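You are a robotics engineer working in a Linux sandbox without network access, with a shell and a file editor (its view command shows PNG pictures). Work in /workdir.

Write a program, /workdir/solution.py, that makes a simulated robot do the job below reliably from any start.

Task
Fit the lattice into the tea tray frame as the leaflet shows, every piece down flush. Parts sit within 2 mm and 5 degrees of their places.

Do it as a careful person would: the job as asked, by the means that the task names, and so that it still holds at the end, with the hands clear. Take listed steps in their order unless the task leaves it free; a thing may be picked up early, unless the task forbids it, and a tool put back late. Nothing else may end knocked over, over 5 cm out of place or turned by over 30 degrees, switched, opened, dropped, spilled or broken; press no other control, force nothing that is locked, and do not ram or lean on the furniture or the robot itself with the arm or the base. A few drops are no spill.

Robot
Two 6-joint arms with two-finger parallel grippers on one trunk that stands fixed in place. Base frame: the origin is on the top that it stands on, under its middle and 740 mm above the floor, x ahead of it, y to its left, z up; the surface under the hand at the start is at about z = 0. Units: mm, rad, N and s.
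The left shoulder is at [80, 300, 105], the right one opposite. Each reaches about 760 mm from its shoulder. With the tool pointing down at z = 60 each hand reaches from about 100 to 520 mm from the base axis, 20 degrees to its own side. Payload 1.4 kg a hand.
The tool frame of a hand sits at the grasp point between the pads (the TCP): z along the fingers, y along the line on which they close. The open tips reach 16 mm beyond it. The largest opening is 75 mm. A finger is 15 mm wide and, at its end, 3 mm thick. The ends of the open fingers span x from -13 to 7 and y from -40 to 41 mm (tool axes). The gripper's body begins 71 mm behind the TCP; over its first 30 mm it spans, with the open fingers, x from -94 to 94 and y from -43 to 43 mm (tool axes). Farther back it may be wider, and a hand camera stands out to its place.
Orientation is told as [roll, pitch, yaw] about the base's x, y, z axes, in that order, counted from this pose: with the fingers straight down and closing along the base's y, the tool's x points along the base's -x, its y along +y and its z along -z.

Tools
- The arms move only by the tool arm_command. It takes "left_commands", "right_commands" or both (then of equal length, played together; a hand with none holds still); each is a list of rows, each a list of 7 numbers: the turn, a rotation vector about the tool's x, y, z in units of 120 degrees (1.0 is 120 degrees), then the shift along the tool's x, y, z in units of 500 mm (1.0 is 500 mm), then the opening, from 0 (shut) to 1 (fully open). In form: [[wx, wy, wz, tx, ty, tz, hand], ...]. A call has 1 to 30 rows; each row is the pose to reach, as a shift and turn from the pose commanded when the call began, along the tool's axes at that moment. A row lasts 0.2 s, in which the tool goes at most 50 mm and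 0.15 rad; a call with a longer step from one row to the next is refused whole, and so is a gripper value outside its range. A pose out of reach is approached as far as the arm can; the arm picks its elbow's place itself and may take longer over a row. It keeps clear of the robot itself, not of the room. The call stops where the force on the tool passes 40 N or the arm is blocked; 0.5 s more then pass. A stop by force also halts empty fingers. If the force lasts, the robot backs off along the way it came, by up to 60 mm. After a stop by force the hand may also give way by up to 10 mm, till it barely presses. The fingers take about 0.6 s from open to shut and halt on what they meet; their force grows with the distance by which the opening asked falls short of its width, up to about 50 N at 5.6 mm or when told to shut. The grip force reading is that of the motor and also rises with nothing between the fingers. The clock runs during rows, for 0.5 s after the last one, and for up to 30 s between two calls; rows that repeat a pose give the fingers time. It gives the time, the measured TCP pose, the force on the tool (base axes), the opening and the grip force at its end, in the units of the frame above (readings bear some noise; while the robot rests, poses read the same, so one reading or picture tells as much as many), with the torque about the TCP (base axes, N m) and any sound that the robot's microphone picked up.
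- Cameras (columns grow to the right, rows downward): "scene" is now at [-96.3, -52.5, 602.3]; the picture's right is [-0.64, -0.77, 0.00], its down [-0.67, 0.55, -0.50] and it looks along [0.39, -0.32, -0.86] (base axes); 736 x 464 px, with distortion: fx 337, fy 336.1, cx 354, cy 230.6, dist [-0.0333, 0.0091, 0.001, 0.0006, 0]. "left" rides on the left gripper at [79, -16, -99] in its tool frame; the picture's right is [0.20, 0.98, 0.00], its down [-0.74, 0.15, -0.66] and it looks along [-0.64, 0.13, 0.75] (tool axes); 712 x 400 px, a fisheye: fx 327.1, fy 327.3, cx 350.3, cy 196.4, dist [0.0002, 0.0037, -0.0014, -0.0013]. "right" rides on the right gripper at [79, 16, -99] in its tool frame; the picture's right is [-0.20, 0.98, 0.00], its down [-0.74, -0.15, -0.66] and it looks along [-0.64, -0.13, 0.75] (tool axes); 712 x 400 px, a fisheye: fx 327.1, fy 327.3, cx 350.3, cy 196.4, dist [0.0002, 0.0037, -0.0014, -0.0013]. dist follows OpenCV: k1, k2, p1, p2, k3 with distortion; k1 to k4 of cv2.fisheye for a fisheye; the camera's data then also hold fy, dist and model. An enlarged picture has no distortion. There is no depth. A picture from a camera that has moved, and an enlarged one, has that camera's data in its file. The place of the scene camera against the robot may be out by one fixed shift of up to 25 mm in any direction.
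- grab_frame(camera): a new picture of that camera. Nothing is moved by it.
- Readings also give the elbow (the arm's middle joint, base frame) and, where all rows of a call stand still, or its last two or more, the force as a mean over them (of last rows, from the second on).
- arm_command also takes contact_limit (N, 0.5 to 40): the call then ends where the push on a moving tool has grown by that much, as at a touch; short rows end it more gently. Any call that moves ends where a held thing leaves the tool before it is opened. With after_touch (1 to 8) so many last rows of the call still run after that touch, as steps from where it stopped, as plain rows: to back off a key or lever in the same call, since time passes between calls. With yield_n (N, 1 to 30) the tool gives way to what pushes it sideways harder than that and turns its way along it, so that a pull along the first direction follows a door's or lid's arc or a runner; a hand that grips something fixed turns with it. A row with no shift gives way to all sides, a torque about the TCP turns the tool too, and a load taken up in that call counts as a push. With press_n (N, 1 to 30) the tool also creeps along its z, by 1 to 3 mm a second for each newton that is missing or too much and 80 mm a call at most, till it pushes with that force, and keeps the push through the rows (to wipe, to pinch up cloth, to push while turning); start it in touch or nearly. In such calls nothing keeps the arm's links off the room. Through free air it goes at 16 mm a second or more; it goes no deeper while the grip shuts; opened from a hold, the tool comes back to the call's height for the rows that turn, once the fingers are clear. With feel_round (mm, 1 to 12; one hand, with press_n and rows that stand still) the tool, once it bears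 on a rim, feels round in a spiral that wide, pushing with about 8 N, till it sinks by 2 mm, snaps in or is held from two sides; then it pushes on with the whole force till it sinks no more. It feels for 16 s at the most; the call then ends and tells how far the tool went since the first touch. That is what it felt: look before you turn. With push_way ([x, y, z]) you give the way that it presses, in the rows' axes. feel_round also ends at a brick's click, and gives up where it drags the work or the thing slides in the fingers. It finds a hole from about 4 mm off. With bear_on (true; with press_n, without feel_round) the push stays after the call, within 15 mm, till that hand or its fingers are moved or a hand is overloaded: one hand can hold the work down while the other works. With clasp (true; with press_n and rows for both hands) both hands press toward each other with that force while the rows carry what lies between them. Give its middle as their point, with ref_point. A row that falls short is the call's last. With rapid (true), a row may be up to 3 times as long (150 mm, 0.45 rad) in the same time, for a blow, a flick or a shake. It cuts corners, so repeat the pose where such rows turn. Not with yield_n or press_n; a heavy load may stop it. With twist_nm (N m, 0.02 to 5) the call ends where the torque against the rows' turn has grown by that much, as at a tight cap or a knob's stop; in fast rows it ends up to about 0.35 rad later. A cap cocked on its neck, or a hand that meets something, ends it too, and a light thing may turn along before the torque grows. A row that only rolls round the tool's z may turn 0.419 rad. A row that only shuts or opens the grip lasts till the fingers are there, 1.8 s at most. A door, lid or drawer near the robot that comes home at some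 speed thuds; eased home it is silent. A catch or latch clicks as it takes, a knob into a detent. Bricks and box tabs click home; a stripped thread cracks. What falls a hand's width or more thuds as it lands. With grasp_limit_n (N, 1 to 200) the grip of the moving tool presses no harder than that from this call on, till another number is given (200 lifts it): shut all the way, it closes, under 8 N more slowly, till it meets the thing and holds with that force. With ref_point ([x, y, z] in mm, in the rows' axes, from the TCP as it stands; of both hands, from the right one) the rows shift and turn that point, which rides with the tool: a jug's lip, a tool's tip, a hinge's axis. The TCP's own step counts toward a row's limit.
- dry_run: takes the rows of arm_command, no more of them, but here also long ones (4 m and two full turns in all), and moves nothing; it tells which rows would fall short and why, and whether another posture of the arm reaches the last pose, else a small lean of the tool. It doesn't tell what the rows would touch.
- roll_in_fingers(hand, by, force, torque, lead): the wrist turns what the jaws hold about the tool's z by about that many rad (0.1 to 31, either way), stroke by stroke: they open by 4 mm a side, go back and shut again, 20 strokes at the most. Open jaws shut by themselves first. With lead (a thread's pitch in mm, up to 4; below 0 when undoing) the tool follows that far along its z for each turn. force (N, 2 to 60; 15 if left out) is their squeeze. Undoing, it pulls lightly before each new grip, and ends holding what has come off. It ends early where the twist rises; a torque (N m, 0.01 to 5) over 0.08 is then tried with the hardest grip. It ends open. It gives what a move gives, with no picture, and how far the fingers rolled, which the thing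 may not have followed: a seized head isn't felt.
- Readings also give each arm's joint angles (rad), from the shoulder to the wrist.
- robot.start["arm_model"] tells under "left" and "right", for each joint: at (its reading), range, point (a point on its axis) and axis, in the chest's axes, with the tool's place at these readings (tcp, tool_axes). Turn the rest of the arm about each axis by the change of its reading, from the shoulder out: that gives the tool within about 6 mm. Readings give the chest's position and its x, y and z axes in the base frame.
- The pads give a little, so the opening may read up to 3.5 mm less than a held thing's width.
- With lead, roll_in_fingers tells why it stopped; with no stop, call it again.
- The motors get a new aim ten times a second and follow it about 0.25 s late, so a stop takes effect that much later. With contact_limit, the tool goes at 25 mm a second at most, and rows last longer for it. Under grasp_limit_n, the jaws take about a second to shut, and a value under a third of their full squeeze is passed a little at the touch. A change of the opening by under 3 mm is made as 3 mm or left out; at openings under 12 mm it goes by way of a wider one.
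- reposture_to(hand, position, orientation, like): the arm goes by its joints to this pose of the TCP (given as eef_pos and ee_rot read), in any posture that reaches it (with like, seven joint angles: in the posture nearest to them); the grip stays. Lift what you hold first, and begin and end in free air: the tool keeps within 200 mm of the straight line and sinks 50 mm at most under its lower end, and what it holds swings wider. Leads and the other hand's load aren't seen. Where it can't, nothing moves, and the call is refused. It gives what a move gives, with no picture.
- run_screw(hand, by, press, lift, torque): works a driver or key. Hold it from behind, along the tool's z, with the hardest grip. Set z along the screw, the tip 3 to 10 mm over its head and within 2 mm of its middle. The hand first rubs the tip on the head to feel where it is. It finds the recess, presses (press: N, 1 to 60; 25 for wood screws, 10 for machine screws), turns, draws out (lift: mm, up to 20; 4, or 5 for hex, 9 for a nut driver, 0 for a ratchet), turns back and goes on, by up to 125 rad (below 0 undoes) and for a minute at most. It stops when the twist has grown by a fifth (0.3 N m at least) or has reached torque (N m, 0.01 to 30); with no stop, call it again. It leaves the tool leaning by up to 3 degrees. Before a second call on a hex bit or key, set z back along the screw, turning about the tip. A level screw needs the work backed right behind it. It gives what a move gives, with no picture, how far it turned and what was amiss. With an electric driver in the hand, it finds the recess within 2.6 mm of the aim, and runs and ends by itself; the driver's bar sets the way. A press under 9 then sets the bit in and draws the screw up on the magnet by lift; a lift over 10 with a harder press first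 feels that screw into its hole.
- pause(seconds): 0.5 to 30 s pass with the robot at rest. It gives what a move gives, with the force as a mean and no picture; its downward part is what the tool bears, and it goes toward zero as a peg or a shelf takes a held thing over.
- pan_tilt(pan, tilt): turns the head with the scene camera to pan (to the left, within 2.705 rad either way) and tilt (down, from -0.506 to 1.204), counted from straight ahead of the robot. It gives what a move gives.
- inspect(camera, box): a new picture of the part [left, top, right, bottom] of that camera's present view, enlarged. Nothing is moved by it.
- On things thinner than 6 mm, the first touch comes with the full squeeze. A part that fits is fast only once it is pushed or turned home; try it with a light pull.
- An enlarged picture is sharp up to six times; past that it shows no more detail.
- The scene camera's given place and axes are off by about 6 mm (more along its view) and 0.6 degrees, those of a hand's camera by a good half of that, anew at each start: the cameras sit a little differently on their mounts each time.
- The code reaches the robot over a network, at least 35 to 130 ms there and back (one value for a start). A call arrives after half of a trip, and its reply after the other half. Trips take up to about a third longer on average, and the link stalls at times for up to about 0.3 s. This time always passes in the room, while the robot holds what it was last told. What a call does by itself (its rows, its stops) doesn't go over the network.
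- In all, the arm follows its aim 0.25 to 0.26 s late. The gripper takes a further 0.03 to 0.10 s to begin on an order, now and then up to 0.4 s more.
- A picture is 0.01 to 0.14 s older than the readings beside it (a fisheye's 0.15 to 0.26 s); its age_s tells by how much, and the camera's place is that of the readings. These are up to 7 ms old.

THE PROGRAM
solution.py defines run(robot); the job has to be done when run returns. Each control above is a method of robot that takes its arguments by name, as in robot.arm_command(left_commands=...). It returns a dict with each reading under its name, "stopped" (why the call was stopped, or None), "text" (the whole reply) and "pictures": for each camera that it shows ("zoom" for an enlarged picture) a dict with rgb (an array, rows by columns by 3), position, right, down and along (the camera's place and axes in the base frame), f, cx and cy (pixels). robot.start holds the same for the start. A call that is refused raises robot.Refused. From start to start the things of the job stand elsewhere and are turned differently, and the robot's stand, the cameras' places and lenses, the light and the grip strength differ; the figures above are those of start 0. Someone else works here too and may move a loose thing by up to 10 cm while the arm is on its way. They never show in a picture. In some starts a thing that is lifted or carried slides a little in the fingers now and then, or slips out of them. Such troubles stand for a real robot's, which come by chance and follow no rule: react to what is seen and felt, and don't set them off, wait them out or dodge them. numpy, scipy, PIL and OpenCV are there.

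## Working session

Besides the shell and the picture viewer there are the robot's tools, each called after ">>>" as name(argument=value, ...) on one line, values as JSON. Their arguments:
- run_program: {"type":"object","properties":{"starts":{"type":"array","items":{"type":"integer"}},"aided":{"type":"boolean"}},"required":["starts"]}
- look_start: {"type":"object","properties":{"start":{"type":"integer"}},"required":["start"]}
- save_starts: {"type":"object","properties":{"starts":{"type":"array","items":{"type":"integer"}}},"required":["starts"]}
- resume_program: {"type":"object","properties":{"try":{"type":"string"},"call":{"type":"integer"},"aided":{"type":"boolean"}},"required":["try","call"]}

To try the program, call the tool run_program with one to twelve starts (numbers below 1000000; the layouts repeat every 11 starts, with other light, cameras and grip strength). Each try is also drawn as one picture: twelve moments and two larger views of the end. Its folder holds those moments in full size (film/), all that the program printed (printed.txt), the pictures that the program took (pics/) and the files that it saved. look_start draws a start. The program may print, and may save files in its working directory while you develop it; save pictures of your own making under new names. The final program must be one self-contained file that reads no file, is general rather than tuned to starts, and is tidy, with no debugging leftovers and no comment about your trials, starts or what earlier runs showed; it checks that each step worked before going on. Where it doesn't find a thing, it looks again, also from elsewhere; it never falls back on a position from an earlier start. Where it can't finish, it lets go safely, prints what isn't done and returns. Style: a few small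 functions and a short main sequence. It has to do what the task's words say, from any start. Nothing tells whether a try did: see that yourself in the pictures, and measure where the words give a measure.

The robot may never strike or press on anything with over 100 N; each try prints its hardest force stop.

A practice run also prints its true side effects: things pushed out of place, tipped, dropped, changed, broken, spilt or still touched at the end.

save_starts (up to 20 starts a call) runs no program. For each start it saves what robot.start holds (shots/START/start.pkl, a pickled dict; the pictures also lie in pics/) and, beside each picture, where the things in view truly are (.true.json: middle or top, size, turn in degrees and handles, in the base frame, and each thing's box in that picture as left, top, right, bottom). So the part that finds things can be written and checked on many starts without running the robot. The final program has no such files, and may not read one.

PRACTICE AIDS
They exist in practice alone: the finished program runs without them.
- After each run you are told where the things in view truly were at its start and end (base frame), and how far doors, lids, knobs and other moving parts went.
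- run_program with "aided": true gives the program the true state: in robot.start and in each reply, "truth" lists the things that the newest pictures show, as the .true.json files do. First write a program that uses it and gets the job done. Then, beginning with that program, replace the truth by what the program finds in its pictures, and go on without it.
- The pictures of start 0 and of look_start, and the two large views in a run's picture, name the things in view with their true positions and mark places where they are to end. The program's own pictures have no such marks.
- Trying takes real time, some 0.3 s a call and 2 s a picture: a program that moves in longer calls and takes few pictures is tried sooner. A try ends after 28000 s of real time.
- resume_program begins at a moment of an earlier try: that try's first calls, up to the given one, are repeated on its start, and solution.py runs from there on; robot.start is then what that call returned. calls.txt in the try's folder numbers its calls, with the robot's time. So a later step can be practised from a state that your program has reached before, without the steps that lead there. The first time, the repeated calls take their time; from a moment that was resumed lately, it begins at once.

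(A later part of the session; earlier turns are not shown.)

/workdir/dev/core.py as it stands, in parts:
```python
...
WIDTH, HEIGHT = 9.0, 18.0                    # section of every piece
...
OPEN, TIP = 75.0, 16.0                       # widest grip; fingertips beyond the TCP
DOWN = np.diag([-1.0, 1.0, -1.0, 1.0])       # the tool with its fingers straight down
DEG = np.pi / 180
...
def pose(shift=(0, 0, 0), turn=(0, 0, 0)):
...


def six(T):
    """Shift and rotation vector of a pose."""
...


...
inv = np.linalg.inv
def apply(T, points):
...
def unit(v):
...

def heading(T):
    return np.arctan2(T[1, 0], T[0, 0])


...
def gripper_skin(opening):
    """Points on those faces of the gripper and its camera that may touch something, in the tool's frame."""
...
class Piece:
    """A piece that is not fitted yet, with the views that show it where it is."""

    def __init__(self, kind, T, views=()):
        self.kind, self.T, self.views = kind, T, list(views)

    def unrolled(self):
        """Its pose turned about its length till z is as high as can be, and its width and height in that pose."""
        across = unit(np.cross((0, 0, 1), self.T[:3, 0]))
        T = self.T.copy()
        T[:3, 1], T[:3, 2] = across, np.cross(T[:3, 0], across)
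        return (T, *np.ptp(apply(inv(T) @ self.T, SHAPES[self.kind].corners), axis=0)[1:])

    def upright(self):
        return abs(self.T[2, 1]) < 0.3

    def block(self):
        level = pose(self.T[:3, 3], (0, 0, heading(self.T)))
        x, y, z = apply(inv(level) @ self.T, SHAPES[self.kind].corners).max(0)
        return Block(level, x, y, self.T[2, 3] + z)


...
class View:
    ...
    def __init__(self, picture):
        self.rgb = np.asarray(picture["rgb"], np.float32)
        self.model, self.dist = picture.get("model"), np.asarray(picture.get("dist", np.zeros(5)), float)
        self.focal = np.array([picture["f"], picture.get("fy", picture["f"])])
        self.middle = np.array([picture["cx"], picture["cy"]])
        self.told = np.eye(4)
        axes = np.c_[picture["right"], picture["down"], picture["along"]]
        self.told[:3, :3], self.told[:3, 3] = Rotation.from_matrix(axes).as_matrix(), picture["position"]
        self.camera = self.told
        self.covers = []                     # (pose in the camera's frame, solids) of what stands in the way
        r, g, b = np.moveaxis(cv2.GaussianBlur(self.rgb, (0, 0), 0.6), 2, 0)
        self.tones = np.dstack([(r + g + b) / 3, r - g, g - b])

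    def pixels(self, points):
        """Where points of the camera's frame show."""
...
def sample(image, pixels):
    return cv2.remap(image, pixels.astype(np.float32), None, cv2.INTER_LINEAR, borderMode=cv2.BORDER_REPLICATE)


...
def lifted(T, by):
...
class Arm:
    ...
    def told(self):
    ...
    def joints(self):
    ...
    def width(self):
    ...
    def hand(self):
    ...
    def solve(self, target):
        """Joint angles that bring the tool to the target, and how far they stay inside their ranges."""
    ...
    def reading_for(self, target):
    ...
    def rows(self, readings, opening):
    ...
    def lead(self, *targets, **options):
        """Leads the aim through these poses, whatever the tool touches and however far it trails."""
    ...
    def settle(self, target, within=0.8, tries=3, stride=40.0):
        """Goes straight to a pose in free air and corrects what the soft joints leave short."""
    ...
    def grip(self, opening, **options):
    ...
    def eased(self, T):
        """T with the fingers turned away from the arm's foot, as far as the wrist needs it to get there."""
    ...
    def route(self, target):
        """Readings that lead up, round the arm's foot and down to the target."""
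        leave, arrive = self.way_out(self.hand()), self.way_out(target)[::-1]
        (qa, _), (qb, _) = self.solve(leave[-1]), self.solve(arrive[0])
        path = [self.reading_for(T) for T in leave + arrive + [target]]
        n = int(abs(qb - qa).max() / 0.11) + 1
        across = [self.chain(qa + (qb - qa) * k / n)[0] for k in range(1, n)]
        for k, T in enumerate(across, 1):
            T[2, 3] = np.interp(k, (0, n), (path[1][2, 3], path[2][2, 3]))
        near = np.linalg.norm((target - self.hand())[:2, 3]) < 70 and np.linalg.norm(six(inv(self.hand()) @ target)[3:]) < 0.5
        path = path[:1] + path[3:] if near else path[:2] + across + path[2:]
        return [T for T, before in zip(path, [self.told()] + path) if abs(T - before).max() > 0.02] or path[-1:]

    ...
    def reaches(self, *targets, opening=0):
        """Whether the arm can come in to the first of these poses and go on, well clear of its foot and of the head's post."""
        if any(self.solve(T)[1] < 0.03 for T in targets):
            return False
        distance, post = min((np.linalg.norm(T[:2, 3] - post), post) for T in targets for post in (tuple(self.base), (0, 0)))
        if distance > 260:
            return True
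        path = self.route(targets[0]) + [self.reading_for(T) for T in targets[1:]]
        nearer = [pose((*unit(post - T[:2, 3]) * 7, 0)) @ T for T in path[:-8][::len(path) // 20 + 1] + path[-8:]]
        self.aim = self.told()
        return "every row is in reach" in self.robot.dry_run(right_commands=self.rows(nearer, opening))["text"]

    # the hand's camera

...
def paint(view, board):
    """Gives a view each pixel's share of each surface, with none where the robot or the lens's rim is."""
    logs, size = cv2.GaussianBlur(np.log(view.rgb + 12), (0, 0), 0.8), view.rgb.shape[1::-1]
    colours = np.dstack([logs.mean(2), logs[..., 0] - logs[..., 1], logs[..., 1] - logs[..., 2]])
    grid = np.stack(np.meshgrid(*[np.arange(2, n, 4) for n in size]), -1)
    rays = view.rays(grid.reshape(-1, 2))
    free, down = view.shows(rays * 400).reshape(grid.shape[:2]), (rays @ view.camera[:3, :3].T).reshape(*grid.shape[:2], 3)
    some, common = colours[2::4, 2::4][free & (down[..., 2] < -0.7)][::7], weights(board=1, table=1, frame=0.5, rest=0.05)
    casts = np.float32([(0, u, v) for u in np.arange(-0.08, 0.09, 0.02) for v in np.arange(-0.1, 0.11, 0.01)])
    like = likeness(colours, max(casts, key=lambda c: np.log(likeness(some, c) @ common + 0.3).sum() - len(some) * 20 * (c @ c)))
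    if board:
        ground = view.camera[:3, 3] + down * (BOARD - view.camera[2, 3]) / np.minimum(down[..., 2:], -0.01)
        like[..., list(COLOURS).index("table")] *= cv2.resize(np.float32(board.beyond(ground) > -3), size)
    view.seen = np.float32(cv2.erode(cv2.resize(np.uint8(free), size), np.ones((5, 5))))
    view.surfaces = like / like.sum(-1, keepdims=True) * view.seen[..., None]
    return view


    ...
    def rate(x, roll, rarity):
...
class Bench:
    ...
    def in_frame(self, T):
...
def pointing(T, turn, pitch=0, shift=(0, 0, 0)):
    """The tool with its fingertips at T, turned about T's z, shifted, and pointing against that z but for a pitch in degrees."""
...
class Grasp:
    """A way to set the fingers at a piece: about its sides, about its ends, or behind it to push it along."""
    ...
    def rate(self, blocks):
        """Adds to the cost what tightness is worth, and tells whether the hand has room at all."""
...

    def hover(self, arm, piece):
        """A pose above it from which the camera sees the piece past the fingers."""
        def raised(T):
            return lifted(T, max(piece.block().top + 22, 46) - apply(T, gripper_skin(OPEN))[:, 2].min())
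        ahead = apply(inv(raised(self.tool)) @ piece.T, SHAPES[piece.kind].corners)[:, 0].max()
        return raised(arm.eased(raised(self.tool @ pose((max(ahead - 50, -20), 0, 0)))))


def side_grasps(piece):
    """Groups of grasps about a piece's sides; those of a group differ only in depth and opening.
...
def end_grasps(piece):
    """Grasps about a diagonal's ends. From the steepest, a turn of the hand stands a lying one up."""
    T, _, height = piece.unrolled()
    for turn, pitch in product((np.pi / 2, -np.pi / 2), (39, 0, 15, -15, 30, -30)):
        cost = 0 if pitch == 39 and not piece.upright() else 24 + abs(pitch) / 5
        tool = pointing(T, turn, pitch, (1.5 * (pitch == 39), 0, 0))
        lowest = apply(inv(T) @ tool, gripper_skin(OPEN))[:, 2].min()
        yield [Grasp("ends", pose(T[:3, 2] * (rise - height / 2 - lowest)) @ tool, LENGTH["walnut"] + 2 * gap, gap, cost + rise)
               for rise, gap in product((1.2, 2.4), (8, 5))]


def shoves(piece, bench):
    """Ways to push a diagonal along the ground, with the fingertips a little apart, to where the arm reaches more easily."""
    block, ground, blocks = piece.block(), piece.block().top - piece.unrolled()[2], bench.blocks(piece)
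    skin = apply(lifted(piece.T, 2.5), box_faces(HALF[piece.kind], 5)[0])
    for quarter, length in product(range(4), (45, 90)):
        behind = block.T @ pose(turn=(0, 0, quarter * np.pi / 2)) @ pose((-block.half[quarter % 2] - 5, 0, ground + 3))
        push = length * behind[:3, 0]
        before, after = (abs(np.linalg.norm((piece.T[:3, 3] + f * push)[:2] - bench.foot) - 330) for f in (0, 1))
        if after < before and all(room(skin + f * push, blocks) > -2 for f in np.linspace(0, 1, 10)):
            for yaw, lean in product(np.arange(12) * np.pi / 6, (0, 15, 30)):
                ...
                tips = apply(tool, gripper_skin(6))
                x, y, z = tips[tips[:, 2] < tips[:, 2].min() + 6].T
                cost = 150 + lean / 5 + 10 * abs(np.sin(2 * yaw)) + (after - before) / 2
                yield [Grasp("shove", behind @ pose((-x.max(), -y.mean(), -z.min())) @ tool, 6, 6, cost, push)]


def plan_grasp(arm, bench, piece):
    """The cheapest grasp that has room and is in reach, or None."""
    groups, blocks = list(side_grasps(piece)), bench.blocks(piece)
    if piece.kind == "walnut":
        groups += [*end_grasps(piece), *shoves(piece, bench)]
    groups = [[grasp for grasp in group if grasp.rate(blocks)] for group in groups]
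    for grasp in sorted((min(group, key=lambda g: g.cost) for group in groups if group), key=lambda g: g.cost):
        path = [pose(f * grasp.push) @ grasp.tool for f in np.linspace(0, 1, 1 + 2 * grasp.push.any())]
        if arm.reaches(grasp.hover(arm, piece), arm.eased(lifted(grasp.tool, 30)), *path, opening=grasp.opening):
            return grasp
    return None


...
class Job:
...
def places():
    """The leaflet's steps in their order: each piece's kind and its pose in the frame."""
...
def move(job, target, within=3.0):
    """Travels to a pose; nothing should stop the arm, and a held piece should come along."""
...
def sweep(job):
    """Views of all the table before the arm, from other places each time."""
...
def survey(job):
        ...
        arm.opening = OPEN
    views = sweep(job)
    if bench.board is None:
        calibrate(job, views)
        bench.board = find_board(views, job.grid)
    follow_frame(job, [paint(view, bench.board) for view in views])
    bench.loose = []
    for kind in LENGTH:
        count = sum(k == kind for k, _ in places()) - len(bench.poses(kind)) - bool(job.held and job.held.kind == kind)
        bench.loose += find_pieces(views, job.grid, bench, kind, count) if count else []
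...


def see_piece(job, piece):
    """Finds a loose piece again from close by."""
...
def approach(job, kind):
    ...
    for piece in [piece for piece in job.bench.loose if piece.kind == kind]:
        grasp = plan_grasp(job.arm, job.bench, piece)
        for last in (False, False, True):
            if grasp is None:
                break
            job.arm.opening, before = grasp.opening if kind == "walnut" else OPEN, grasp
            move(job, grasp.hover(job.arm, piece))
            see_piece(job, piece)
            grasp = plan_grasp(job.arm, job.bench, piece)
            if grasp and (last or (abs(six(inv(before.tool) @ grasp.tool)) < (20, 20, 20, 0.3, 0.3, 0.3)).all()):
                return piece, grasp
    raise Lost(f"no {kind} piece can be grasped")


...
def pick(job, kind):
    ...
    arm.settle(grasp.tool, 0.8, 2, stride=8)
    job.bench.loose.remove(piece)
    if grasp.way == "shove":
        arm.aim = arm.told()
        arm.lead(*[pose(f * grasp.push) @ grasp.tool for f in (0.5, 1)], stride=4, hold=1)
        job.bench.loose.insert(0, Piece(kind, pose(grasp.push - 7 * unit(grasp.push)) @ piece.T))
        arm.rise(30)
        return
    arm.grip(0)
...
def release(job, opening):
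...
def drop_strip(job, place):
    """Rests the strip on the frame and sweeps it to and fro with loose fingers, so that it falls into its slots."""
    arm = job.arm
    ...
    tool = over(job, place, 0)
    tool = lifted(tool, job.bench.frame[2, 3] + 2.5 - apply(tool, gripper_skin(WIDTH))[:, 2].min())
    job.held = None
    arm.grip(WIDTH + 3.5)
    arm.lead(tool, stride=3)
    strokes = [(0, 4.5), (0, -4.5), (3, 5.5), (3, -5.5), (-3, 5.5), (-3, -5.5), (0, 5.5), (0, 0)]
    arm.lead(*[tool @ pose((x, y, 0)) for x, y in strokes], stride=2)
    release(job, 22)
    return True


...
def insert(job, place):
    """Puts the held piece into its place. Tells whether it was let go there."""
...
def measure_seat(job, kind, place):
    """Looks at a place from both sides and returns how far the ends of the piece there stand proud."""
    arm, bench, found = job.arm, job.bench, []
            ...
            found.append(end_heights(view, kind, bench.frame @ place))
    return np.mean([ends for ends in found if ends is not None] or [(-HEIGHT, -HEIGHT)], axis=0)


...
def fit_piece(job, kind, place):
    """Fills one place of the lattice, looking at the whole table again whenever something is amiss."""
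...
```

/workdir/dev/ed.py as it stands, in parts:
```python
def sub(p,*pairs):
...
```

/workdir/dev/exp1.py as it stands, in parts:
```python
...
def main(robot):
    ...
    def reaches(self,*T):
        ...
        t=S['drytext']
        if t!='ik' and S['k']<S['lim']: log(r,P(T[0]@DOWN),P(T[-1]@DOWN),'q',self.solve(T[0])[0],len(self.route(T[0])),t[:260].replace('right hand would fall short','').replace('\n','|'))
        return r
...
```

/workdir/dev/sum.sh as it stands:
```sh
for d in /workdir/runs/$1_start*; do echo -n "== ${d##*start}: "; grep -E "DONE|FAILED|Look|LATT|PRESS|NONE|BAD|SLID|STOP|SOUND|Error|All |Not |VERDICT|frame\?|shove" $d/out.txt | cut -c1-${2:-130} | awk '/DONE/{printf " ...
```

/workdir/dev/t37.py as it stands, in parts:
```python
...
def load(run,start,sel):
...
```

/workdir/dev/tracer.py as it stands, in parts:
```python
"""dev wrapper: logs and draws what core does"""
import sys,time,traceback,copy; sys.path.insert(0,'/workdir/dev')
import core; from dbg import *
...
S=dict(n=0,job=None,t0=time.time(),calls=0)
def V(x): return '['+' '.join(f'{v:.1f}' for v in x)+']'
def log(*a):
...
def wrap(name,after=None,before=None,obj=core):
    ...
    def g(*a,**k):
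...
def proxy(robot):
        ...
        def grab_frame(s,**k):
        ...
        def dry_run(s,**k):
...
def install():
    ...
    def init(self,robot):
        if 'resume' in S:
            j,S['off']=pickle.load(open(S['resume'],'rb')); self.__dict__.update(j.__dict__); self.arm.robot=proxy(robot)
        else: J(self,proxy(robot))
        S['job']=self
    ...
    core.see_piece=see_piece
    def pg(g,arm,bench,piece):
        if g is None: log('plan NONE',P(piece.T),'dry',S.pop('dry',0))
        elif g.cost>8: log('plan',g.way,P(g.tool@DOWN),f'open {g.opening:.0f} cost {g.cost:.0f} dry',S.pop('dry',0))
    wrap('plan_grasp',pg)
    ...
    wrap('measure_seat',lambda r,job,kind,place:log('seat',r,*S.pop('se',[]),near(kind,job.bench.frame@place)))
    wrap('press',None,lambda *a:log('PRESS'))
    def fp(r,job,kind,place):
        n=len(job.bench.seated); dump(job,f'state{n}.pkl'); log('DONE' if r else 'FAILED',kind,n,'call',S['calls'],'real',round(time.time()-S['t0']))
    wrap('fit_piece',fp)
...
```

>>> resume_program(try="030_start65", call=2121, aided=false)

```text
start 65: the program ran to its end; ended at 1277 s after 34 calls; force stops 0; side effects: none; picture: runs/036_start65/film.png
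truly, at the start (base frame, mm): tea tray frame middle [320.0, -300.0, 21.0], turned -90.0 degrees; maple lattice strip middle [280.0, 40.0, 18.0], turned 0.0 degrees; maple lattice strip middle [280.0, -5.0, 18.0], turned 0.0 degrees; maple lattice strip middle [280.0, -50.0, 18.0], turned 0.0 degrees; padauk lattice strip middle [280.0, -550.0, 18.0], turned 0.0 degrees; padauk lattice strip middle [280.0, -595.0, 18.0], turned 0.0 degrees; padauk lattice strip middle [280.0, -640.0, 18.0], turned 0.0 degrees; walnut diagonal middle [168.0, -108.0, 18.0], turned -81.0 degrees; walnut diagonal middle [152.0, -300.0, 5.0], turned -96.0 degrees; walnut diagonal middle [233.0, -477.0, 18.0], turned 92.0 degrees; walnut diagonal middle [80.0, -468.0, 9.0], turned -166.0 degrees; walnut diagonal middle [295.0, -95.0, 18.0], turned 0.0 degrees; walnut diagonal middle [295.0, -140.0, 18.0], turned 0.0 degrees; walnut diagonal middle [285.0, -716.0, 5.0], turned -5.0 degrees; walnut diagonal middle [295.0, -460.0, 18.0], turned 0.0 degrees; mdf backing board middle [430.0, 250.0, 9.0], turned -90.0 degrees
truly, at the end (base frame, mm): tea tray frame middle [320.0, -300.0, 21.0], turned -90.0 degrees; maple lattice strip middle [269.0, -300.0, 23.0], turned 90.0 degrees; maple lattice strip middle [320.0, -300.0, 23.0], turned -90.0 degrees; maple lattice strip middle [371.0, -300.0, 23.0], turned -90.0 degrees; padauk lattice strip middle [320.0, -300.0, 23.0], turned 0.0 degrees; padauk lattice strip middle [320.0, -351.0, 23.0], turned 0.0 degrees; padauk lattice strip middle [320.0, -249.0, 23.0], turned 0.0 degrees; walnut diagonal middle [243.0, -274.0, 23.0], turned -135.0 degrees; walnut diagonal middle [134.0, -379.0, 5.0], turned -112.0 degrees; walnut diagonal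 middle [397.0, -325.0, 23.0], turned -135.0 degrees; walnut diagonal middle [243.0, -325.0, 23.0], turned 135.0 degrees; walnut diagonal middle [346.0, -376.0, 23.0], turned 45.0 degrees; walnut diagonal middle [346.0, -223.0, 23.0], turned -45.0 degrees; walnut diagonal middle [294.0, -224.0, 23.0], turned -135.0 degrees; walnut diagonal middle [396.0, -274.0, 23.0], turned -45.0 degrees; mdf backing board middle [430.0, 250.0, 9.0], turned -90.0 degrees
== start [146.4 -365.5 74.6 13.1 10.0 68.6]
coarse 0 25 every row is in reach
coarse 7 25 : row 25 (row 25: body; short by 5.0 mm and 0.0 rad; no clear posture re
coarse 14 25 : row 25 (row 25: body; short by 28.0 mm and 0.0 rad; no clear posture r
coarse 21 25 : row 24, 25 (row 24: body; short by 12.0 mm and 0.0 rad; no clear postu
fine 20 every row is in reach
fine7 20 : row 20 (row 20: body; short by 4.0 mm and 0.0 rad; no clear posture re
== far [261.3 -455.0 101.4 -1.1 0.1 -55.3]
coarse 0 7 : row 7 (row 7: body; short by 28.0 mm and 0.0 rad; no clear posture rea
coarse 7 7 : row 6, 7 (row 6: body; short by 15.0 mm and 0.0 rad; no clear posture 
coarse 14 7 : row 6, 7 (row 6: body; short by 23.0 mm and 0.0 rad; no clear posture 
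coarse 21 7 : row 6, 7 (row 6: body; short by 27.0 mm and 0.0 rad; no clear posture 
fine 11 : row 9, 10, 11 (row 9: body; short by 6.0 mm and 0.0 rad; no clear post
fine7 11 : row 5, 6, 7, 8, 9, 10, 11 (row 5: body; short by 10.0 mm and 0.0 rad; 
== far2 [306.9 -201.1 101.6 -0.2 -0.1 59.2]
coarse 0 16 : row 16 (row 16: body; short by 28.0 mm and 0.0 rad; no clear posture r
coarse 7 16 : row 15, 16 (row 15: body; short by 16.0 mm and 0.0 rad; no clear postu
coarse 14 16 : row 15, 16 (row 15: body; short by 22.0 mm and 0.0 rad; no clear postu
coarse 21 16 : row 15, 16 (row 15: body; short by 26.0 mm and 0.0 rad; no clear postu
fine 15 : row 12, 13, 14, 15 (row 12: body; short by 3.0 mm and 0.0 rad; no clea
fine7 15 : row 9, 10, 11, 12, 13, 14, 15 (row 9: body; short by 10.0 mm and 0.0 r
== near [199.2 -453.2 92.8 -1.5 -0.2 -92.3]
coarse 0 5 : row 4, 5 (row 4: body; short by 6.0 mm and 0.0 rad; no clear posture r
coarse 7 5 : row 4, 5 (row 4: body; short by 19.0 mm and 0.0 rad; no clear posture 
coarse 14 5 : row 4, 5 (row 4: body; short by 25.0 mm and 0.0 rad; no clear posture 
coarse 21 5 : row 4, 5 (row 4: body; short by 30.0 mm and 0.0 rad; no clear posture 
fine 10 : row 8, 9, 10 (row 8: body; short by 5.0 mm and 0.0 rad; no clear postu
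fine7 10 : row 3, 4, 5, 6, 7, 8, 9, 10 (row 3: body; short by 3.0 mm and 0.0 rad;
```

```bash
cd /workdir
awk '$2>=988 && $2<=1003' runs/030_start51/calls.txt | tr '\n' ';'; awk '$2>=1052 && $2<=1066' runs/030_start51/calls.txt | tr '\n' ';'; grep DONE runs/030_start51/out.txt | tail -3
```

```text
707 988.4 s arm_command;708 989.4 s arm_command;709 989.4 s grab_frame;710 992.8 s arm_command;711 993.7 s arm_command;712 994.7 s arm_command;713 995.7 s arm_command;714 996.6 s arm_command;715 997.8 s arm_command;716 998.8 s arm_command;717 1000.5 s arm_command;718 1001.9 s arm_command;752 1052.2 s arm_command;753 1053.1 s arm_command;754 1053.2 s grab_frame;755 1056.8 s arm_command;756 1057.8 s arm_command;757 1058.7 s arm_command;758 1059.7 s arm_command;759 1060.7 s arm_command;760 1062.0 s arm_command;761 1063.0 s arm_command;762 1064.8 s arm_command;724 DONE walnut 12 call 520 real 646
767 DONE walnut 13 call 555 real 681
1235 DONE walnut 14 call 875 real 1006
```

```bash
cd /workdir; cat > solution.py <<'E'
import sys,pickle,re; sys.path.insert(0,'/workdir/dev')
from core import *
from tracer import V
def run(robot):
    j,off=pickle.load(open('/workdir/runs/030_start51/state13.pkl','rb'))
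    arm=j.arm; arm.robot=robot; arm.state=robot.start; arm.aim=arm.told(); arm.opening=68
    def low(): return apply(arm.hand(),gripper_skin(68))[:,2].min()
    def snap(n):
        r=robot.grab_frame(camera='right'); cv2.imwrite(f'w{n}.jpg',r['pictures']['right']['rgb'][...,::-1])
    print(V((off@arm.hand())[:3,3]),low(),arm.state['right_force']); snap(0)
    T=arm.hand()
    for k in range(1,9):
        arm.lead(lifted(T,-1.5*k),stride=2,hold=2); print(k,V((off@arm.hand())[:3,3]),round(low(),1),arm.state['right_force'])
    snap(1)
    arm.grip(0); print(arm.width()); snap(2)
E
```

```text
(no output)
```

>>> resume_program(try="030_start51", call=716, aided=false)

```text
start 51: the program ran to its end; ended at 1010 s after 12 calls; force stops 0; side effects: lattice bar7 is still touched; picture: runs/037_start51/film.png
truly, at the start (base frame, mm): tea tray frame middle [320.0, -300.0, 21.0], turned -90.0 degrees; maple lattice strip middle [280.0, 40.0, 18.0], turned 0.0 degrees; maple lattice strip middle [280.0, -5.0, 18.0], turned 0.0 degrees; maple lattice strip middle [280.0, -50.0, 18.0], turned 0.0 degrees; padauk lattice strip middle [323.0, -532.0, 18.0], turned -177.0 degrees; padauk lattice strip middle [280.0, -595.0, 18.0], turned 0.0 degrees; padauk lattice strip middle [280.0, -640.0, 18.0], turned 0.0 degrees; walnut diagonal middle [205.0, -95.0, 18.0], turned 0.0 degrees; walnut diagonal middle [142.0, -149.0, 13.0], turned -141.0 degrees; walnut diagonal middle [76.0, -477.0, 9.0], turned 84.0 degrees; walnut diagonal middle [205.0, -460.0, 18.0], turned 0.0 degrees; walnut diagonal middle [295.0, -95.0, 18.0], turned 0.0 degrees; walnut diagonal middle [295.0, -140.0, 18.0], turned 0.0 degrees; walnut diagonal middle [295.0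, -505.0, 18.0], turned 0.0 degrees; walnut diagonal middle [347.0, -713.0, 5.0], turned -8.0 degrees; mdf backing board middle [430.0, 250.0, 9.0], turned -90.0 degrees
truly, at the end (base frame, mm): tea tray frame middle [320.0, -300.0, 21.0], turned -90.0 degrees; maple lattice strip middle [371.0, -300.0, 23.0], turned 90.0 degrees; maple lattice strip middle [269.0, -300.0, 23.0], turned 90.0 degrees; maple lattice strip middle [320.0, -300.0, 23.0], turned 90.0 degrees; padauk lattice strip middle [320.0, -351.0, 23.0], turned -180.0 degrees; padauk lattice strip middle [320.0, -300.0, 23.0], turned 0.0 degrees; padauk lattice strip middle [320.0, -249.0, 23.0], turned 0.0 degrees; walnut diagonal middle [397.0, -325.0, 23.0], turned 45.0 degrees; walnut diagonal middle [243.0, -325.0, 23.0], turned -45.0 degrees; walnut diagonal middle [295.0, -224.0, 23.0], turned -135.0 degrees; walnut diagonal middle [396.0, -274.0, 23.0], turned -45.0 degrees; walnut diagonal middle [243.0, -274.0, 23.0], turned 45.0 degrees; walnut diagonal middle [345.0, -377.0, 23.0], turned 45.0 degrees; walnut diagonal middle [346.0, -224.0, 23.0], turned -45.0 degrees; walnut diagonal middle [345.0, -713.0, 6.0], turned -6.0 degrees; mdf backing board middle [430.0, 250.0, 9.0], turned -90.0 degrees
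[346.7 -708.5 18.7] 1.8613557361549589 [0.5, -1.4, 0.6]
1 [346.8 -708.8 18.3] 1.5 [0.2, 0.8, 1.2]
2 [346.3 -707.4 14.5] -2.4 [-2.0, 1.8, 0.3]
3 [346.7 -708.2 14.3] -2.5 [0.7, 0.6, -0.2]
4 [346.8 -708.7 13.5] -3.3 [0.4, -0.2, 0.5]
5 [346.4 -709.0 13.3] -3.5 [2.1, -2.7, 2.4]
6 [346.9 -708.7 13.3] -3.4 [0.9, -0.9, 1.7]
7 [346.8 -708.7 13.2] -3.5 [1.8, -1.8, 2.9]
8 [346.8 -708.6 13.2] -3.6 [0.8, -1.3, 2.9]
57.0
```

```bash
cd /workdir/dev; cat > e31.py <<'E'
from ed import sub
sub('p1_geom.py',
('''    """A piece that is not fitted yet, with the views that show it where it is."""

    def __init__(self, kind, T, views=()):
        self.kind, self.T, self.views = kind, T, list(views)
''','''    """A piece that is not fitted yet, with the views that show it and the tool poses at it that are out of reach."""

    def __init__(self, kind, T, views=()):
        self.kind, self.T, self.views, self.refused = kind, T, list(views), []
'''),
('''def heading(T):''','''def alike(A, B, shift, turn):
    return (abs(six(inv(A) @ B)) < np.repeat((shift, turn), 3)).all()


def heading(T):'''))
sub('p3_arm.py',
('''        path = self.route(targets[0]) + [self.reading_for(T) for T in targets[1:]]
        nearer = [pose((*unit(post - T[:2, 3]) * 7, 0)) @ T for T in path[:-8][::len(path) // 20 + 1] + path[-8:]]
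        self.aim = self.told()
        return "every row is in reach" in self.robot.dry_run(right_commands=self.rows(nearer, opening))["text"]
''','''        path = self.route(targets[0])
        path = path[:-3][::len(path) // 20 + 1] + path[-3:]
        path += [pose((*unit(post - T[:2, 3]) * 7, 0)) @ self.reading_for(T) for T in targets[1:] or targets]
        self.aim = self.told()
        return "every row is in reach" in self.robot.dry_run(right_commands=self.rows(path, opening))["text"]
'''),
('''        near = np.linalg.norm((target - self.hand())[:2, 3]) < 70 and np.linalg.norm(six(inv(self.hand()) @ target)[3:]) < 0.5
''','''        near = np.linalg.norm((target - self.hand())[:2, 3]) < 70 and alike(self.hand(), target, np.inf, 0.45)
'''))
sub('p5_plan.py',
('''    for turn, pitch in product((np.pi / 2, -np.pi / 2), (39, 0, 15, -15, 30, -30)):
        cost = 0 if pitch == 39 and not piece.upright() else 24 + abs(pitch) / 5
        tool = pointing(T, turn, pitch, (1.5 * (pitch == 39), 0, 0))
''','''    for turn, (pitch, aside) in product((np.pi / 2, -np.pi / 2), [(39, 1.5), *product((0, 15, -15, 30, -30), (0, 5, -5))]):
        cost = 0 if pitch == 39 and not piece.upright() else 24 + abs(pitch) / 5 + abs(aside) / 2
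        tool = pointing(T, turn, pitch, (aside, 0, 0))
'''),
('product(range(4), (45, 90))','product(range(4), (45, 90, 135))'),
('ground + 3))','ground + 1))'),
('np.linspace(0, 1, 10)','np.linspace(0, 1, 15)'),
('''                x, y, z = tips[tips[:, 2] < tips[:, 2].min() + 6].T
                cost = 150 + lean / 5 + 10 * abs(np.sin(2 * yaw)) + (after - before) / 2
                yield [Grasp("shove", behind @ pose((-x.max(), -y.mean(), -z.min())) @ tool, 6, 6, cost, push)]
''','''                x, y, z = tips[tips[:, 2] < tips[:, 2].min() + 5].T
                face = y[x > x.max() - 2]
                tool = behind @ pose((-x.max(), -(face.min() + face.max()) / 2, -z.min())) @ tool
                yield [Grasp("shove", tool, 6, 6, lean / 5 - 2 * np.ptp(face) + (after - before) / 2, push)]
'''),
('''def plan_grasp(arm, bench, piece):
    """The cheapest grasp that has room and is in reach, or None."""
    groups, blocks = list(side_grasps(piece)), bench.blocks(piece)
    if piece.kind == "walnut":
        groups += [*end_grasps(piece), *shoves(piece, bench)]
    groups = [[grasp for grasp in group if grasp.rate(blocks)] for group in groups]
    for grasp in sorted((min(group, key=lambda g: g.cost) for group in groups if group), key=lambda g: g.cost):
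        path = [pose(f * grasp.push) @ grasp.tool for f in np.linspace(0, 1, 1 + 2 * grasp.push.any())]
        if arm.reaches(grasp.hover(arm, piece), arm.eased(lifted(grasp.tool, 30)), *path, opening=grasp.opening):
            return grasp
    return None
''','''def plan_grasp(arm, bench, piece, before=None):
    """The cheapest grasp that has room and is in reach, else such a shove, else None. The one planned before is favoured."""
    blocks, diagonal = bench.blocks(piece), piece.kind == "walnut"
    for groups in ([*side_grasps(piece), *end_grasps(piece)], shoves(piece, bench)) if diagonal else [side_grasps(piece)]:
        groups = [[grasp for grasp in group if grasp.rate(blocks)] for group in groups]
        grasps = [min(group, key=lambda g: g.cost) for group in groups if group]
        for grasp in sorted(grasps, key=lambda g: g.cost - 6 * g.resembles(before)):
            path = [pose(f * grasp.push) @ grasp.tool for f in np.linspace(0, 1, 1 + 2 * grasp.push.any())]
            if not any(alike(T, path[-1], 3, 0.06) for T in piece.refused):
                if arm.reaches(grasp.hover(arm, piece), arm.eased(lifted(grasp.tool, 30)), *path, opening=grasp.opening):
                    return grasp
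                piece.refused.append(path[-1])
    return None
'''),
('''    def hover(self, arm, piece):''','''    def resembles(self, other):
        return other is not None and alike(other.tool, self.tool, 20, 0.35)

    def hover(self, arm, piece):'''))
sub('p6_job.py',
('''        grasp = plan_grasp(job.arm, job.bench, piece)
        for last in (False, False, True):
            if grasp is None:
                break
            job.arm.opening, before = grasp.opening if kind == "walnut" else OPEN, grasp
            move(job, grasp.hover(job.arm, piece))
            see_piece(job, piece)
            grasp = plan_grasp(job.arm, job.bench, piece)
            if grasp and (last or (abs(six(inv(before.tool) @ grasp.tool)) < (20, 20, 20, 0.3, 0.3, 0.3)).all()):
                return piece, grasp
''','''        before = None
        for _ in range(7):
            grasp = plan_grasp(job.arm, job.bench, piece, before)
            if grasp is None:
                break
            if grasp.resembles(before):
                return piece, grasp
            job.arm.opening, before = grasp.opening if kind == "walnut" else OPEN, grasp
            move(job, grasp.hover(job.arm, piece))
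            see_piece(job, piece)
'''),
('''    job.bench.loose.remove(piece)
    if grasp.way == "shove":
        arm.aim = arm.told()
        arm.lead(*[pose(f * grasp.push) @ grasp.tool for f in (0.5, 1)], stride=4, hold=1)
''','''    job.bench.loose.remove(piece)
    if (grasp.way != "sides" or not piece.upright()) and not job.bench.in_frame(piece.T):
        arm.aim = arm.told()
        arm.lead(lifted(grasp.tool, -7), stride=2, hold=1)
    if grasp.way == "shove":
        arm.lead(*[pose(f * grasp.push) @ lifted(grasp.tool, -3) for f in (0, 0.5, 1)], stride=4, hold=1)
'''),
('''    """Rests the strip on the frame and sweeps it to and fro with loose fingers, so that it falls into its slots."""''',
'''    """Rests the strip on the frame and sweeps it to and fro with loose fingers, till it falls out of them into its slots."""'''),
('''    arm.grip(WIDTH + 3.5)
    arm.lead(tool, stride=3)
    strokes = [(0, 4.5), (0, -4.5), (3, 5.5), (3, -5.5), (-3, 5.5), (-3, -5.5), (0, 5.5), (0, 0)]
    arm.lead(*[tool @ pose((x, y, 0)) for x, y in strokes], stride=2)
    release(job, 22)
''','''    strokes = [(0, 0.8), (0, -0.8), (3, 1), (3, -1), (-3, 1), (-3, -1), (0, 1), (0, 0)]
    for swing in (6, 7.5, 9):
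        arm.grip(WIDTH + 3.5)
        arm.settle(tool, 1.0, 2, stride=3)
        arm.aim = arm.told()
        arm.lead(*[tool @ pose((x, y * swing, 0)) for x, y in strokes], stride=2)
        arm.grip(0)
        if arm.width() < 4:
            break
    release(job, 22)
'''),
('job.bench.frame[2, 3] + 2.5 - apply','job.bench.frame[2, 3] + 3 - apply'),
('''    """Looks at a place from both sides and returns how far the ends of the piece there stand proud."""''',
'''    """Looks at a place from both sides and returns how far the ends of the piece there stand proud, if the views agree."""'''),
('''    return np.mean([ends for ends in found if ends is not None] or [(-HEIGHT, -HEIGHT)], axis=0)
''','''    agreed = found and all(ends is not None for ends in found) and np.ptp(found, axis=0).max() < 6
    return np.mean(found, axis=0) if agreed else np.full(2, -HEIGHT)
'''),
('''    views = sweep(job)
    if bench.board''','''    bench.loose = []
    views = sweep(job)
    if bench.board'''),
('''for view in views])
    bench.loose = []
''','''for view in views])
'''))
sub('p2_view.py',
('self.rgb = np.asarray(picture["rgb"], np.float32)','self.rgb = np.asarray(picture["rgb"], np.float32)'))
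E
python e31.py; cat ed.py; sh build.sh; grep -n "rgb" core.py
```

```text
def sub(p,*pairs):
    p='/workdir/dev/'+p; s=open(p).read()
    for a,b in pairs:
        assert s.count(a)==1,(p,a,s.count(a)); s=s.replace(a,b)
    open(p,'w').write(s)
243:        self.rgb = np.asarray(picture["rgb"], np.float32)
252:        r, g, b = np.moveaxis(cv2.GaussianBlur(self.rgb, (0, 0), 0.6), 2, 0)
280:        size = np.array(self.rgb.shape[1::-1])
615:        red = sample(view.rgb, grid)[..., 0]
657:    logs, size = cv2.GaussianBlur(np.log(view.rgb + 12), (0, 0), 0.8), view.rgb.shape[1::-1]
813:    logs, colour = np.log(cv2.GaussianBlur(view.rgb, (0, 0), 0.6) + 12), view.surfaces @ weights(**{kind: 1})
```

```bash
cd /workdir/dev; cat > e32.py <<'E'
from ed import sub
sub('p2_view.py',
('self.rgb = np.asarray(picture["rgb"], np.float32)','self.rgb = np.asarray(picture["rgb"], np.uint8)'),
('cv2.GaussianBlur(self.rgb, (0, 0), 0.6)','cv2.GaussianBlur(np.float32(self.rgb), (0, 0), 0.6)'),
('cv2.remap(image, pixels.astype(np.float32), None,','cv2.remap(np.asarray(image, np.float32), np.float32(pixels), None,'))
sub('p4_find.py',
('np.log(view.rgb + 12)','np.log(np.float32(view.rgb) + 12)'),
('cv2.GaussianBlur(view.rgb, (0, 0), 0.6) + 12','cv2.GaussianBlur(np.float32(view.rgb), (0, 0), 0.6) + 12'),
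('view.surfaces = like / like.sum(-1, keepdims=True) * view.seen[..., None]','view.surfaces = np.float16(like / like.sum(-1, keepdims=True) * view.seen[..., None])'))
sub('tracer.py',
("    def pg(g,arm,bench,piece):","    def pg(g,arm,bench,piece,before=None):"),
("elif g.cost>8:","elif g.cost>8 or g.way=='shove':"),
("f'open {g.opening:.0f} cost {g.cost:.0f} dry'","f'open {g.opening:.0f} cost {g.cost:.0f} push {np.linalg.norm(g.push):.0f} dry'"),
("    wrap('press',None","""    def gr(r,arm,op,**k):
        if S.get('drop') is not None: S['drop'].append(f"w{arm.width():.0f}/z{apply(arm.hand(),gripper_skin(WIDTH))[:,2].min()-S['job'].bench.frame[2,3]:.1f}")
    wrap('grip',gr,obj=core.Arm)
    wrap('drop_strip',lambda r,*a:log('drop' if len(S['drop'])<4 else 'drop AGAIN',*S.pop('drop')),lambda *a:S.update(drop=[]))
    wrap('press',None"""),
("'real',round(time.time()-S['t0']))","'real',round(time.time()-S['t0']),'MB',resource.getrusage(resource.RUSAGE_SELF).ru_maxrss//1024)"),
("import sys,time,","import resource,sys,time,"))
E
python e32.py; sh build.sh; sed -i 's/|shove"/|shove|AGAIN"/' sum.sh; cd ..; grep -E "DONE walnut 1[0-3]" runs/030_start65/out.txt; cat > solution.py <<'E'
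import sys; sys.path.insert(0,'/workdir/dev')
from tracer import run,S
S['resume']='/workdir/runs/030_start53/state2.pkl'
import core
def run2(robot):
    job=core.Job(robot)
    core.fit_piece(job,*core.places()[0]);core.fit_piece(job,*core.places()[1])
    for k in range(2,6): core.fit_piece(job,*core.places()[k])
_run=run
def run(robot): _run(robot,run2)
E
```

```text
544 DONE walnut 10 call 381 real 530
595 DONE walnut 11 call 417 real 564
646 DONE walnut 12 call 459 real 599
834 DONE walnut 13 call 777 real 774
```

>>> resume_program(try="030_start53", call=123, aided=true)

```text
start 53: the program ran to its end; ended at 183 s after 1 calls; force stops 0; side effects: none; picture: runs/038_start53/film.png
truly, at the start (base frame, mm): tea tray frame middle [320.0, -300.0, 21.0], turned -90.0 degrees; maple lattice strip middle [323.0, 17.0, 18.0], turned -180.0 degrees; maple lattice strip middle [280.0, -5.0, 18.0], turned 0.0 degrees; maple lattice strip middle [365.0, -49.0, 18.0], turned -177.0 degrees; padauk lattice strip middle [280.0, -550.0, 18.0], turned 0.0 degrees; padauk lattice strip middle [280.0, -595.0, 18.0], turned 0.0 degrees; padauk lattice strip middle [280.0, -640.0, 18.0], turned 0.0 degrees; walnut diagonal middle [205.0, -95.0, 18.0], turned 0.0 degrees; walnut diagonal middle [145.0, -296.0, 14.0], turned -26.0 degrees; walnut diagonal middle [80.0, -473.0, 9.0], turned -105.0 degrees; walnut diagonal middle [205.0, -460.0, 18.0], turned 0.0 degrees; walnut diagonal middle [295.0, -95.0, 18.0], turned 0.0 degrees; walnut diagonal middle [295.0, -140.0, 18.0], turned 0.0 degrees; walnut diagonal middle [277.0, -712.0, 5.0], turned -6.0 degrees; walnut diagonal middle [295.0, -460.0, 18.0], turned 0.0 degrees; mdf backing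 board middle [430.0, 250.0, 9.0], turned -90.0 degrees
truly, at the end (base frame, mm): tea tray frame middle [320.0, -300.0, 21.0], turned -90.0 degrees; maple lattice strip middle [323.0, 17.0, 18.0], turned -180.0 degrees; maple lattice strip middle [320.0, -300.0, 23.0], turned 90.0 degrees; maple lattice strip middle [371.0, -300.0, 23.0], turned -90.0 degrees; padauk lattice strip middle [280.0, -550.0, 18.0], turned 0.0 degrees; padauk lattice strip middle [280.0, -595.0, 18.0], turned 0.0 degrees; padauk lattice strip middle [280.0, -640.0, 18.0], turned 0.0 degrees; walnut diagonal middle [205.0, -95.0, 18.0], turned 0.0 degrees; walnut diagonal middle [145.0, -296.0, 14.0], turned -26.0 degrees; walnut diagonal middle [80.0, -473.0, 9.0], turned -105.0 degrees; walnut diagonal middle [205.0, -460.0, 18.0], turned 0.0 degrees; walnut diagonal middle [295.0, -95.0, 18.0], turned 0.0 degrees; walnut diagonal middle [295.0, -140.0, 18.0], turned 0.0 degrees; walnut diagonal middle [277.0, -712.0, 5.0], turned -6.0 degrees; mdf backing board middle [430.0, 250.0, 9.0], turned -90.0 degrees; lattice tray job board middle [320.0, -300.0, 5.0], turned -90.0 degrees
```

```bash
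cd /workdir; d=$(ls -d runs/* | tail -1); echo $d; grep -vE " (got|see|held) " $d/out.txt | cut -c1-150
```

```text
runs/038_start53
Error     grasp = plan_grasp(job.arm, job.bench, piece, before)
  File "/workdir/dev/tracer.py", line 17, in g
    r=f(*a,**k)
  File "/workdir/dev/core.py", line 954, in plan_grasp
    if not any(alike(T, path[-1], 3, 0.06) for T in piece.refused):
                                                    ^^^^^^^^^^^^^
AttributeError: 'Piece' object has no attribute 'refused'

183 VERDICT missing 12 m(269,-300,23 y90 p0 r0) p(320,-249,23 y0 p0 r0) p(320,-300,23 y0 p0 r0)
```

```bash
cd /workdir/dev; python - <<'E'
from ed import sub
sub('tracer.py',("self.arm.robot=proxy(robot)\n","self.arm.robot=proxy(robot); self.bench.loose=[Piece(p.kind,p.T) for p in self.bench.loose]\n"))
E
```

```text
(no output)
```

>>> resume_program(try="030_start53", call=123, aided=true)

```text
start 53: the program ran to its end; ended at 401 s after 162 calls; force stops 0; side effects: none; picture: runs/039_start53/film.png
truly, at the start (base frame, mm): tea tray frame middle [320.0, -300.0, 21.0], turned -90.0 degrees; maple lattice strip middle [323.0, 17.0, 18.0], turned -180.0 degrees; maple lattice strip middle [280.0, -5.0, 18.0], turned 0.0 degrees; maple lattice strip middle [365.0, -49.0, 18.0], turned -177.0 degrees; padauk lattice strip middle [280.0, -550.0, 18.0], turned 0.0 degrees; padauk lattice strip middle [280.0, -595.0, 18.0], turned 0.0 degrees; padauk lattice strip middle [280.0, -640.0, 18.0], turned 0.0 degrees; walnut diagonal middle [205.0, -95.0, 18.0], turned 0.0 degrees; walnut diagonal middle [145.0, -296.0, 14.0], turned -26.0 degrees; walnut diagonal middle [80.0, -473.0, 9.0], turned -105.0 degrees; walnut diagonal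 middle [205.0, -460.0, 18.0], turned 0.0 degrees; walnut diagonal middle [295.0, -95.0, 18.0], turned 0.0 degrees; walnut diagonal middle [295.0, -140.0, 18.0], turned 0.0 degrees; walnut diagonal middle [277.0, -712.0, 5.0], turned -6.0 degrees; walnut diagonal middle [295.0, -460.0, 18.0], turned 0.0 degrees; mdf backing board middle [430.0, 250.0, 9.0], turned -90.0 degrees
truly, at the end (base frame, mm): tea tray frame middle [320.0, -300.0, 21.0], turned -90.0 degrees; maple lattice strip middle [269.0, -300.0, 23.0], turned 90.0 degrees; maple lattice strip middle [320.0, -300.0, 23.0], turned 90.0 degrees; maple lattice strip middle [371.0, -300.0, 23.0], turned -90.0 degrees; padauk lattice strip middle [320.0, -351.0, 23.0], turned 0.0 degrees; padauk lattice strip middle [320.0, -300.0, 23.0], turned 0.0 degrees; padauk lattice strip middle [320.0, -249.0, 23.0], turned 0.0 degrees; walnut diagonal middle [205.0, -95.0, 18.0], turned 0.0 degrees; walnut diagonal middle [145.0, -296.0, 14.0], turned -26.0 degrees; walnut diagonal middle [80.0, -473.0, 9.0], turned -105.0 degrees; walnut diagonal middle [205.0, -460.0, 18.0], turned 0.0 degrees; walnut diagonal middle [295.0, -95.0, 18.0], turned 0.0 degrees; walnut diagonal middle [295.0, -140.0, 18.0], turned 0.0 degrees; walnut diagonal middle [277.0, -712.0, 5.0], turned -6.0 degrees; walnut diagonal middle [295.0, -460.0, 18.0], turned 0.0 degrees; mdf backing board middle [430.0, 250.0, 9.0], turned -90.0 degrees
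```

```bash
cd /workdir; d=$(ls -d runs/* | tail -1); echo $d; grep -vE " (got|see|held) " $d/out.txt | cut -c1-150; cat > solution.py <<'E'
import sys; sys.path.insert(0,'/workdir/dev')
from tracer import run,S
S['resume']='/workdir/runs/030_start65/state12.pkl'
E
```

```text
runs/039_start53
213 lined [-0.1 0.2]
231 drop w12/z2.2 w0/z1.6 w22/z1.5
236 seat [0.2 -0.2] 2 [0.5 -0.5] 3 [0.0 0.0] TRUE(269,-300,23 y90 t0)
236 DONE maple 3 call 39 real 28 MB 171
277 lined [-0.6 -0.6] [1.1 -0.1] [-0.1 -0.0]
297 drop w12/z0.9 w0/z5.5 w22/z5.5
301 seat [0.0 0.2] 6 [0.0 0.5] 7 [0.0 0.0] TRUE(320,-249,23 y0 t0)
301 DONE padauk 4 call 86 real 60 MB 171
332 lined [1.0 0.1] [-0.3 -0.0]
351 drop w12/z2.6 w0/z2.5 w22/z2.5
356 seat [0.0 0.0] 10 [0.0 0.0] 11 [0.0 0.0] TRUE(320,-300,23 y0 t0)
356 DONE padauk 5 call 127 real 89 MB 171
379 lined [-0.2 0.2]
396 drop w12/z2.2 w0/z3.0 w22/z3.0
401 seat [0.5 -1.0] 14 [0.5 -2.0] 15 [0.5 0.0] TRUE(320,-351,23 y0 t0)
401 DONE padauk 6 call 161 real 109 MB 171
401 VERDICT missing 8 w(397,-274,23 y-45 p0 r0) w(396,-325,23 y45 p0 r0) w(346,-224,23 y-45 p0 r0)
```

>>> resume_program(try="030_start65", call=459, aided=true)

```text
start 65: the program ran to its end; ended at 1075 s after 326 calls; force stops 0; side effects: none; picture: runs/040_start65/film.png
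truly, at the start (base frame, mm): tea tray frame middle [320.0, -300.0, 21.0], turned -90.0 degrees; maple lattice strip middle [280.0, 40.0, 18.0], turned 0.0 degrees; maple lattice strip middle [280.0, -5.0, 18.0], turned 0.0 degrees; maple lattice strip middle [280.0, -50.0, 18.0], turned 0.0 degrees; padauk lattice strip middle [280.0, -550.0, 18.0], turned 0.0 degrees; padauk lattice strip middle [280.0, -595.0, 18.0], turned 0.0 degrees; padauk lattice strip middle [280.0, -640.0, 18.0], turned 0.0 degrees; walnut diagonal middle [168.0, -108.0, 18.0], turned -81.0 degrees; walnut diagonal middle [152.0, -300.0, 5.0], turned -96.0 degrees; walnut diagonal middle [233.0, -477.0, 18.0], turned 92.0 degrees; walnut diagonal middle [80.0, -468.0, 9.0], turned -166.0 degrees; walnut diagonal middle [295.0, -95.0, 18.0], turned 0.0 degrees; walnut diagonal middle [295.0, -140.0, 18.0], turned 0.0 degrees; walnut diagonal middle [285.0, -716.0, 5.0], turned -5.0 degrees; walnut diagonal middle [295.0, -460.0, 18.0], turned 0.0 degrees; mdf backing board middle [430.0, 250.0, 9.0], turned -90.0 degrees
truly, at the end (base frame, mm): tea tray frame middle [320.0, -300.0, 21.0], turned -90.0 degrees; maple lattice strip middle [269.0, -300.0, 23.0], turned 90.0 degrees; maple lattice strip middle [320.0, -300.0, 23.0], turned -90.0 degrees; maple lattice strip middle [371.0, -300.0, 23.0], turned -90.0 degrees; padauk lattice strip middle [320.0, -300.0, 23.0], turned 0.0 degrees; padauk lattice strip middle [320.0, -351.0, 23.0], turned 0.0 degrees; padauk lattice strip middle [320.0, -249.0, 23.0], turned 0.0 degrees; walnut diagonal middle [244.0, -274.0, 23.0], turned -135.0 degrees; walnut diagonal middle [294.0, -376.0, 23.0], turned -45.0 degrees; walnut diagonal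 middle [397.0, -325.0, 23.0], turned -135.0 degrees; walnut diagonal middle [243.0, -325.0, 23.0], turned 135.0 degrees; walnut diagonal middle [346.0, -376.0, 23.0], turned 45.0 degrees; walnut diagonal middle [346.0, -223.0, 23.0], turned -45.0 degrees; walnut diagonal middle [294.0, -223.0, 23.0], turned -135.0 degrees; walnut diagonal middle [396.0, -274.0, 23.0], turned -45.0 degrees; mdf backing board middle [430.0, 250.0, 9.0], turned -90.0 degrees
```

```bash
cd /workdir; d=$(ls -d runs/* | tail -1); echo $d; grep -vE " (got|seat|held) " $d/out.txt | cut -c1-150
```

```text
runs/040_start65
646 plan shove (158,-255,18 y-91 p12 r-28) open 6 cost -29 push 135 dry 15
657 see 0 w (153,-300,4 y86 p-0 r90) -> (152,-304,5 y87 p-0 r90) 0.87 1 TRUE(152,-300,5 y-96 t90)
657 plan shove (157,-259,19 y-90 p11 r-28) open 6 cost -32 push 135 dry 14
678 plan ends (145,-431,17 y177 p-0 r0) open 74 cost 28 push 0 dry 2
686 see 1 w (145,-431,5 y87 p-0 r90) -> (154,-428,4 y95 p0 r90) 0.93 1 TRUE(153,-427,5 y-85 t90)
686 plan NONE (154,-428,4 y95 p0 r90) dry 11
686 plan ends (285,-711,18 y-92 p15 r-0) open 74 cost 31 push 0 dry 0
695 see 2 w (285,-715,4 y-2 p-0 r90) -> (286,-715,4 y-5 p-0 r90) 0.94 1 TRUE(285,-716,5 y-5 t90)
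695 plan ends (287,-711,18 y-95 p15 r-0) open 74 cost 32 push 0 dry 0
707 rest (337,-485,25 y-125 p15 r0) piece (335,-489,14 y-35 p0 r90)
722 see 3 w (334,-489,13 y-34 p-0 r90) -> (334,-491,13 y-35 p-0 r90) 0.94 1 TRUE(333,-490,14 y-35 t90)
733 rest (329,-498,31 y55 p45 r0) piece (335,-489,18 y145 p0 r6)
756 see 4 w (336,-488,19 y145 p-0 r6) -> (334,-491,18 y145 p0 r0) 0.85 1 TRUE(334,-491,18 y145 t0)
779 lined [-0.3 0.0]
788 sunk [0.5 -0.0 13.3 -0.0 -0.1 -0.0]
792 DONE walnut 13 call 131 real 315 MB 173
792 plan NONE (154,-428,4 y95 p0 r90) dry 2
Looking again: no walnut piece can be grasped.
824 survey 1 w(154,-427,4 y96 p0 r90) frame (320,-300,32 y-0 p0 r0)
836 plan ends (149,-428,17 y-174 p0 r-0) open 74 cost 31 push 0 dry 3
846 see 10 w (154,-427,4 y96 p0 r90) -> (154,-427,4 y96 p-0 r90) 0.92 13 TRUE(153,-427,5 y-85 t90)
846 plan ends (145,-428,18 y6 p15 r-0) open 68 cost 35 push 0 dry 5
856 see 11 w (154,-427,4 y96 p-0 r90) -> (154,-426,4 y96 p0 r90) 0.86 14 TRUE(153,-427,5 y-85 t90)
856 plan ends (145,-427,18 y6 p15 r0) open 68 cost 35 push 0 dry 1
866 rest (340,-482,25 y-125 p15 r0) piece (335,-489,14 y-35 p0 r90)
885 see 12 w (335,-490,13 y-35 p0 r90) -> (336,-490,13 y-35 p-0 r90) 0.94 1 TRUE(335,-489,14 y145 t90)
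897 rest (328,-498,31 y55 p45 r0) piece (335,-489,18 y145 p0 r6)
919 see 13 w (335,-489,19 y145 p-0 r6) -> (334,-490,18 y147 p0 r0) 0.87 1 TRUE(333,-491,18 y-33 t180)
945 lined [-0.2 1.1] [-0.4 0.2]
954 sunk [0.2 0.3 13.1 0.1 -0.1 -0.1]
958 DONE walnut 14 call 251 real 424 MB 299
All pieces are fitted and flush.
1075 VERDICT ok
```

```bash
cd /workdir; awk '$2>=684 && $2<=686.2' runs/040_start65/calls.txt | head -4; cat > solution.py <<'E'
import sys,pickle,re; sys.path.insert(0,'/workdir/dev')
from core import *
from tracer import V
def run(robot):
    j,off=pickle.load(open('/workdir/runs/030_start65/state12.pkl','rb'))
    class R:
        def dry_run(s,**k):
            r=robot.dry_run(**k); print(len(k['right_commands']),r['text'][:150].replace('right hand would fall short','').replace("the arm would meet the robot's body",'body')); return r
    arm=j.arm; arm.robot=R(); arm.state=robot.start; arm.aim=arm.told()
    print(V(six(off@arm.hand()@DOWN)*[1,1,1,57,57,57]),arm.joints())
    f=arm.reaches
    def g(*T,**k):
        print(V(six(off@T[-1]@DOWN)*[1,1,1,57,57,57]),end=' '); r=f(*T,**k)
        return r
    arm.reaches=lambda *T,**k: False if any(arm.solve(t)[1]<.03 for t in T) else g(*T,**k)
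    j.bench.loose=[]
    print(plan_grasp(arm,j.bench,Piece('walnut',inv(off)@pose((154,-428,4.5),(0,0,95*DEG))@pose(turn=(np.pi/2,0,0)))))
E
```

```text
505 685.4 s arm_command
```

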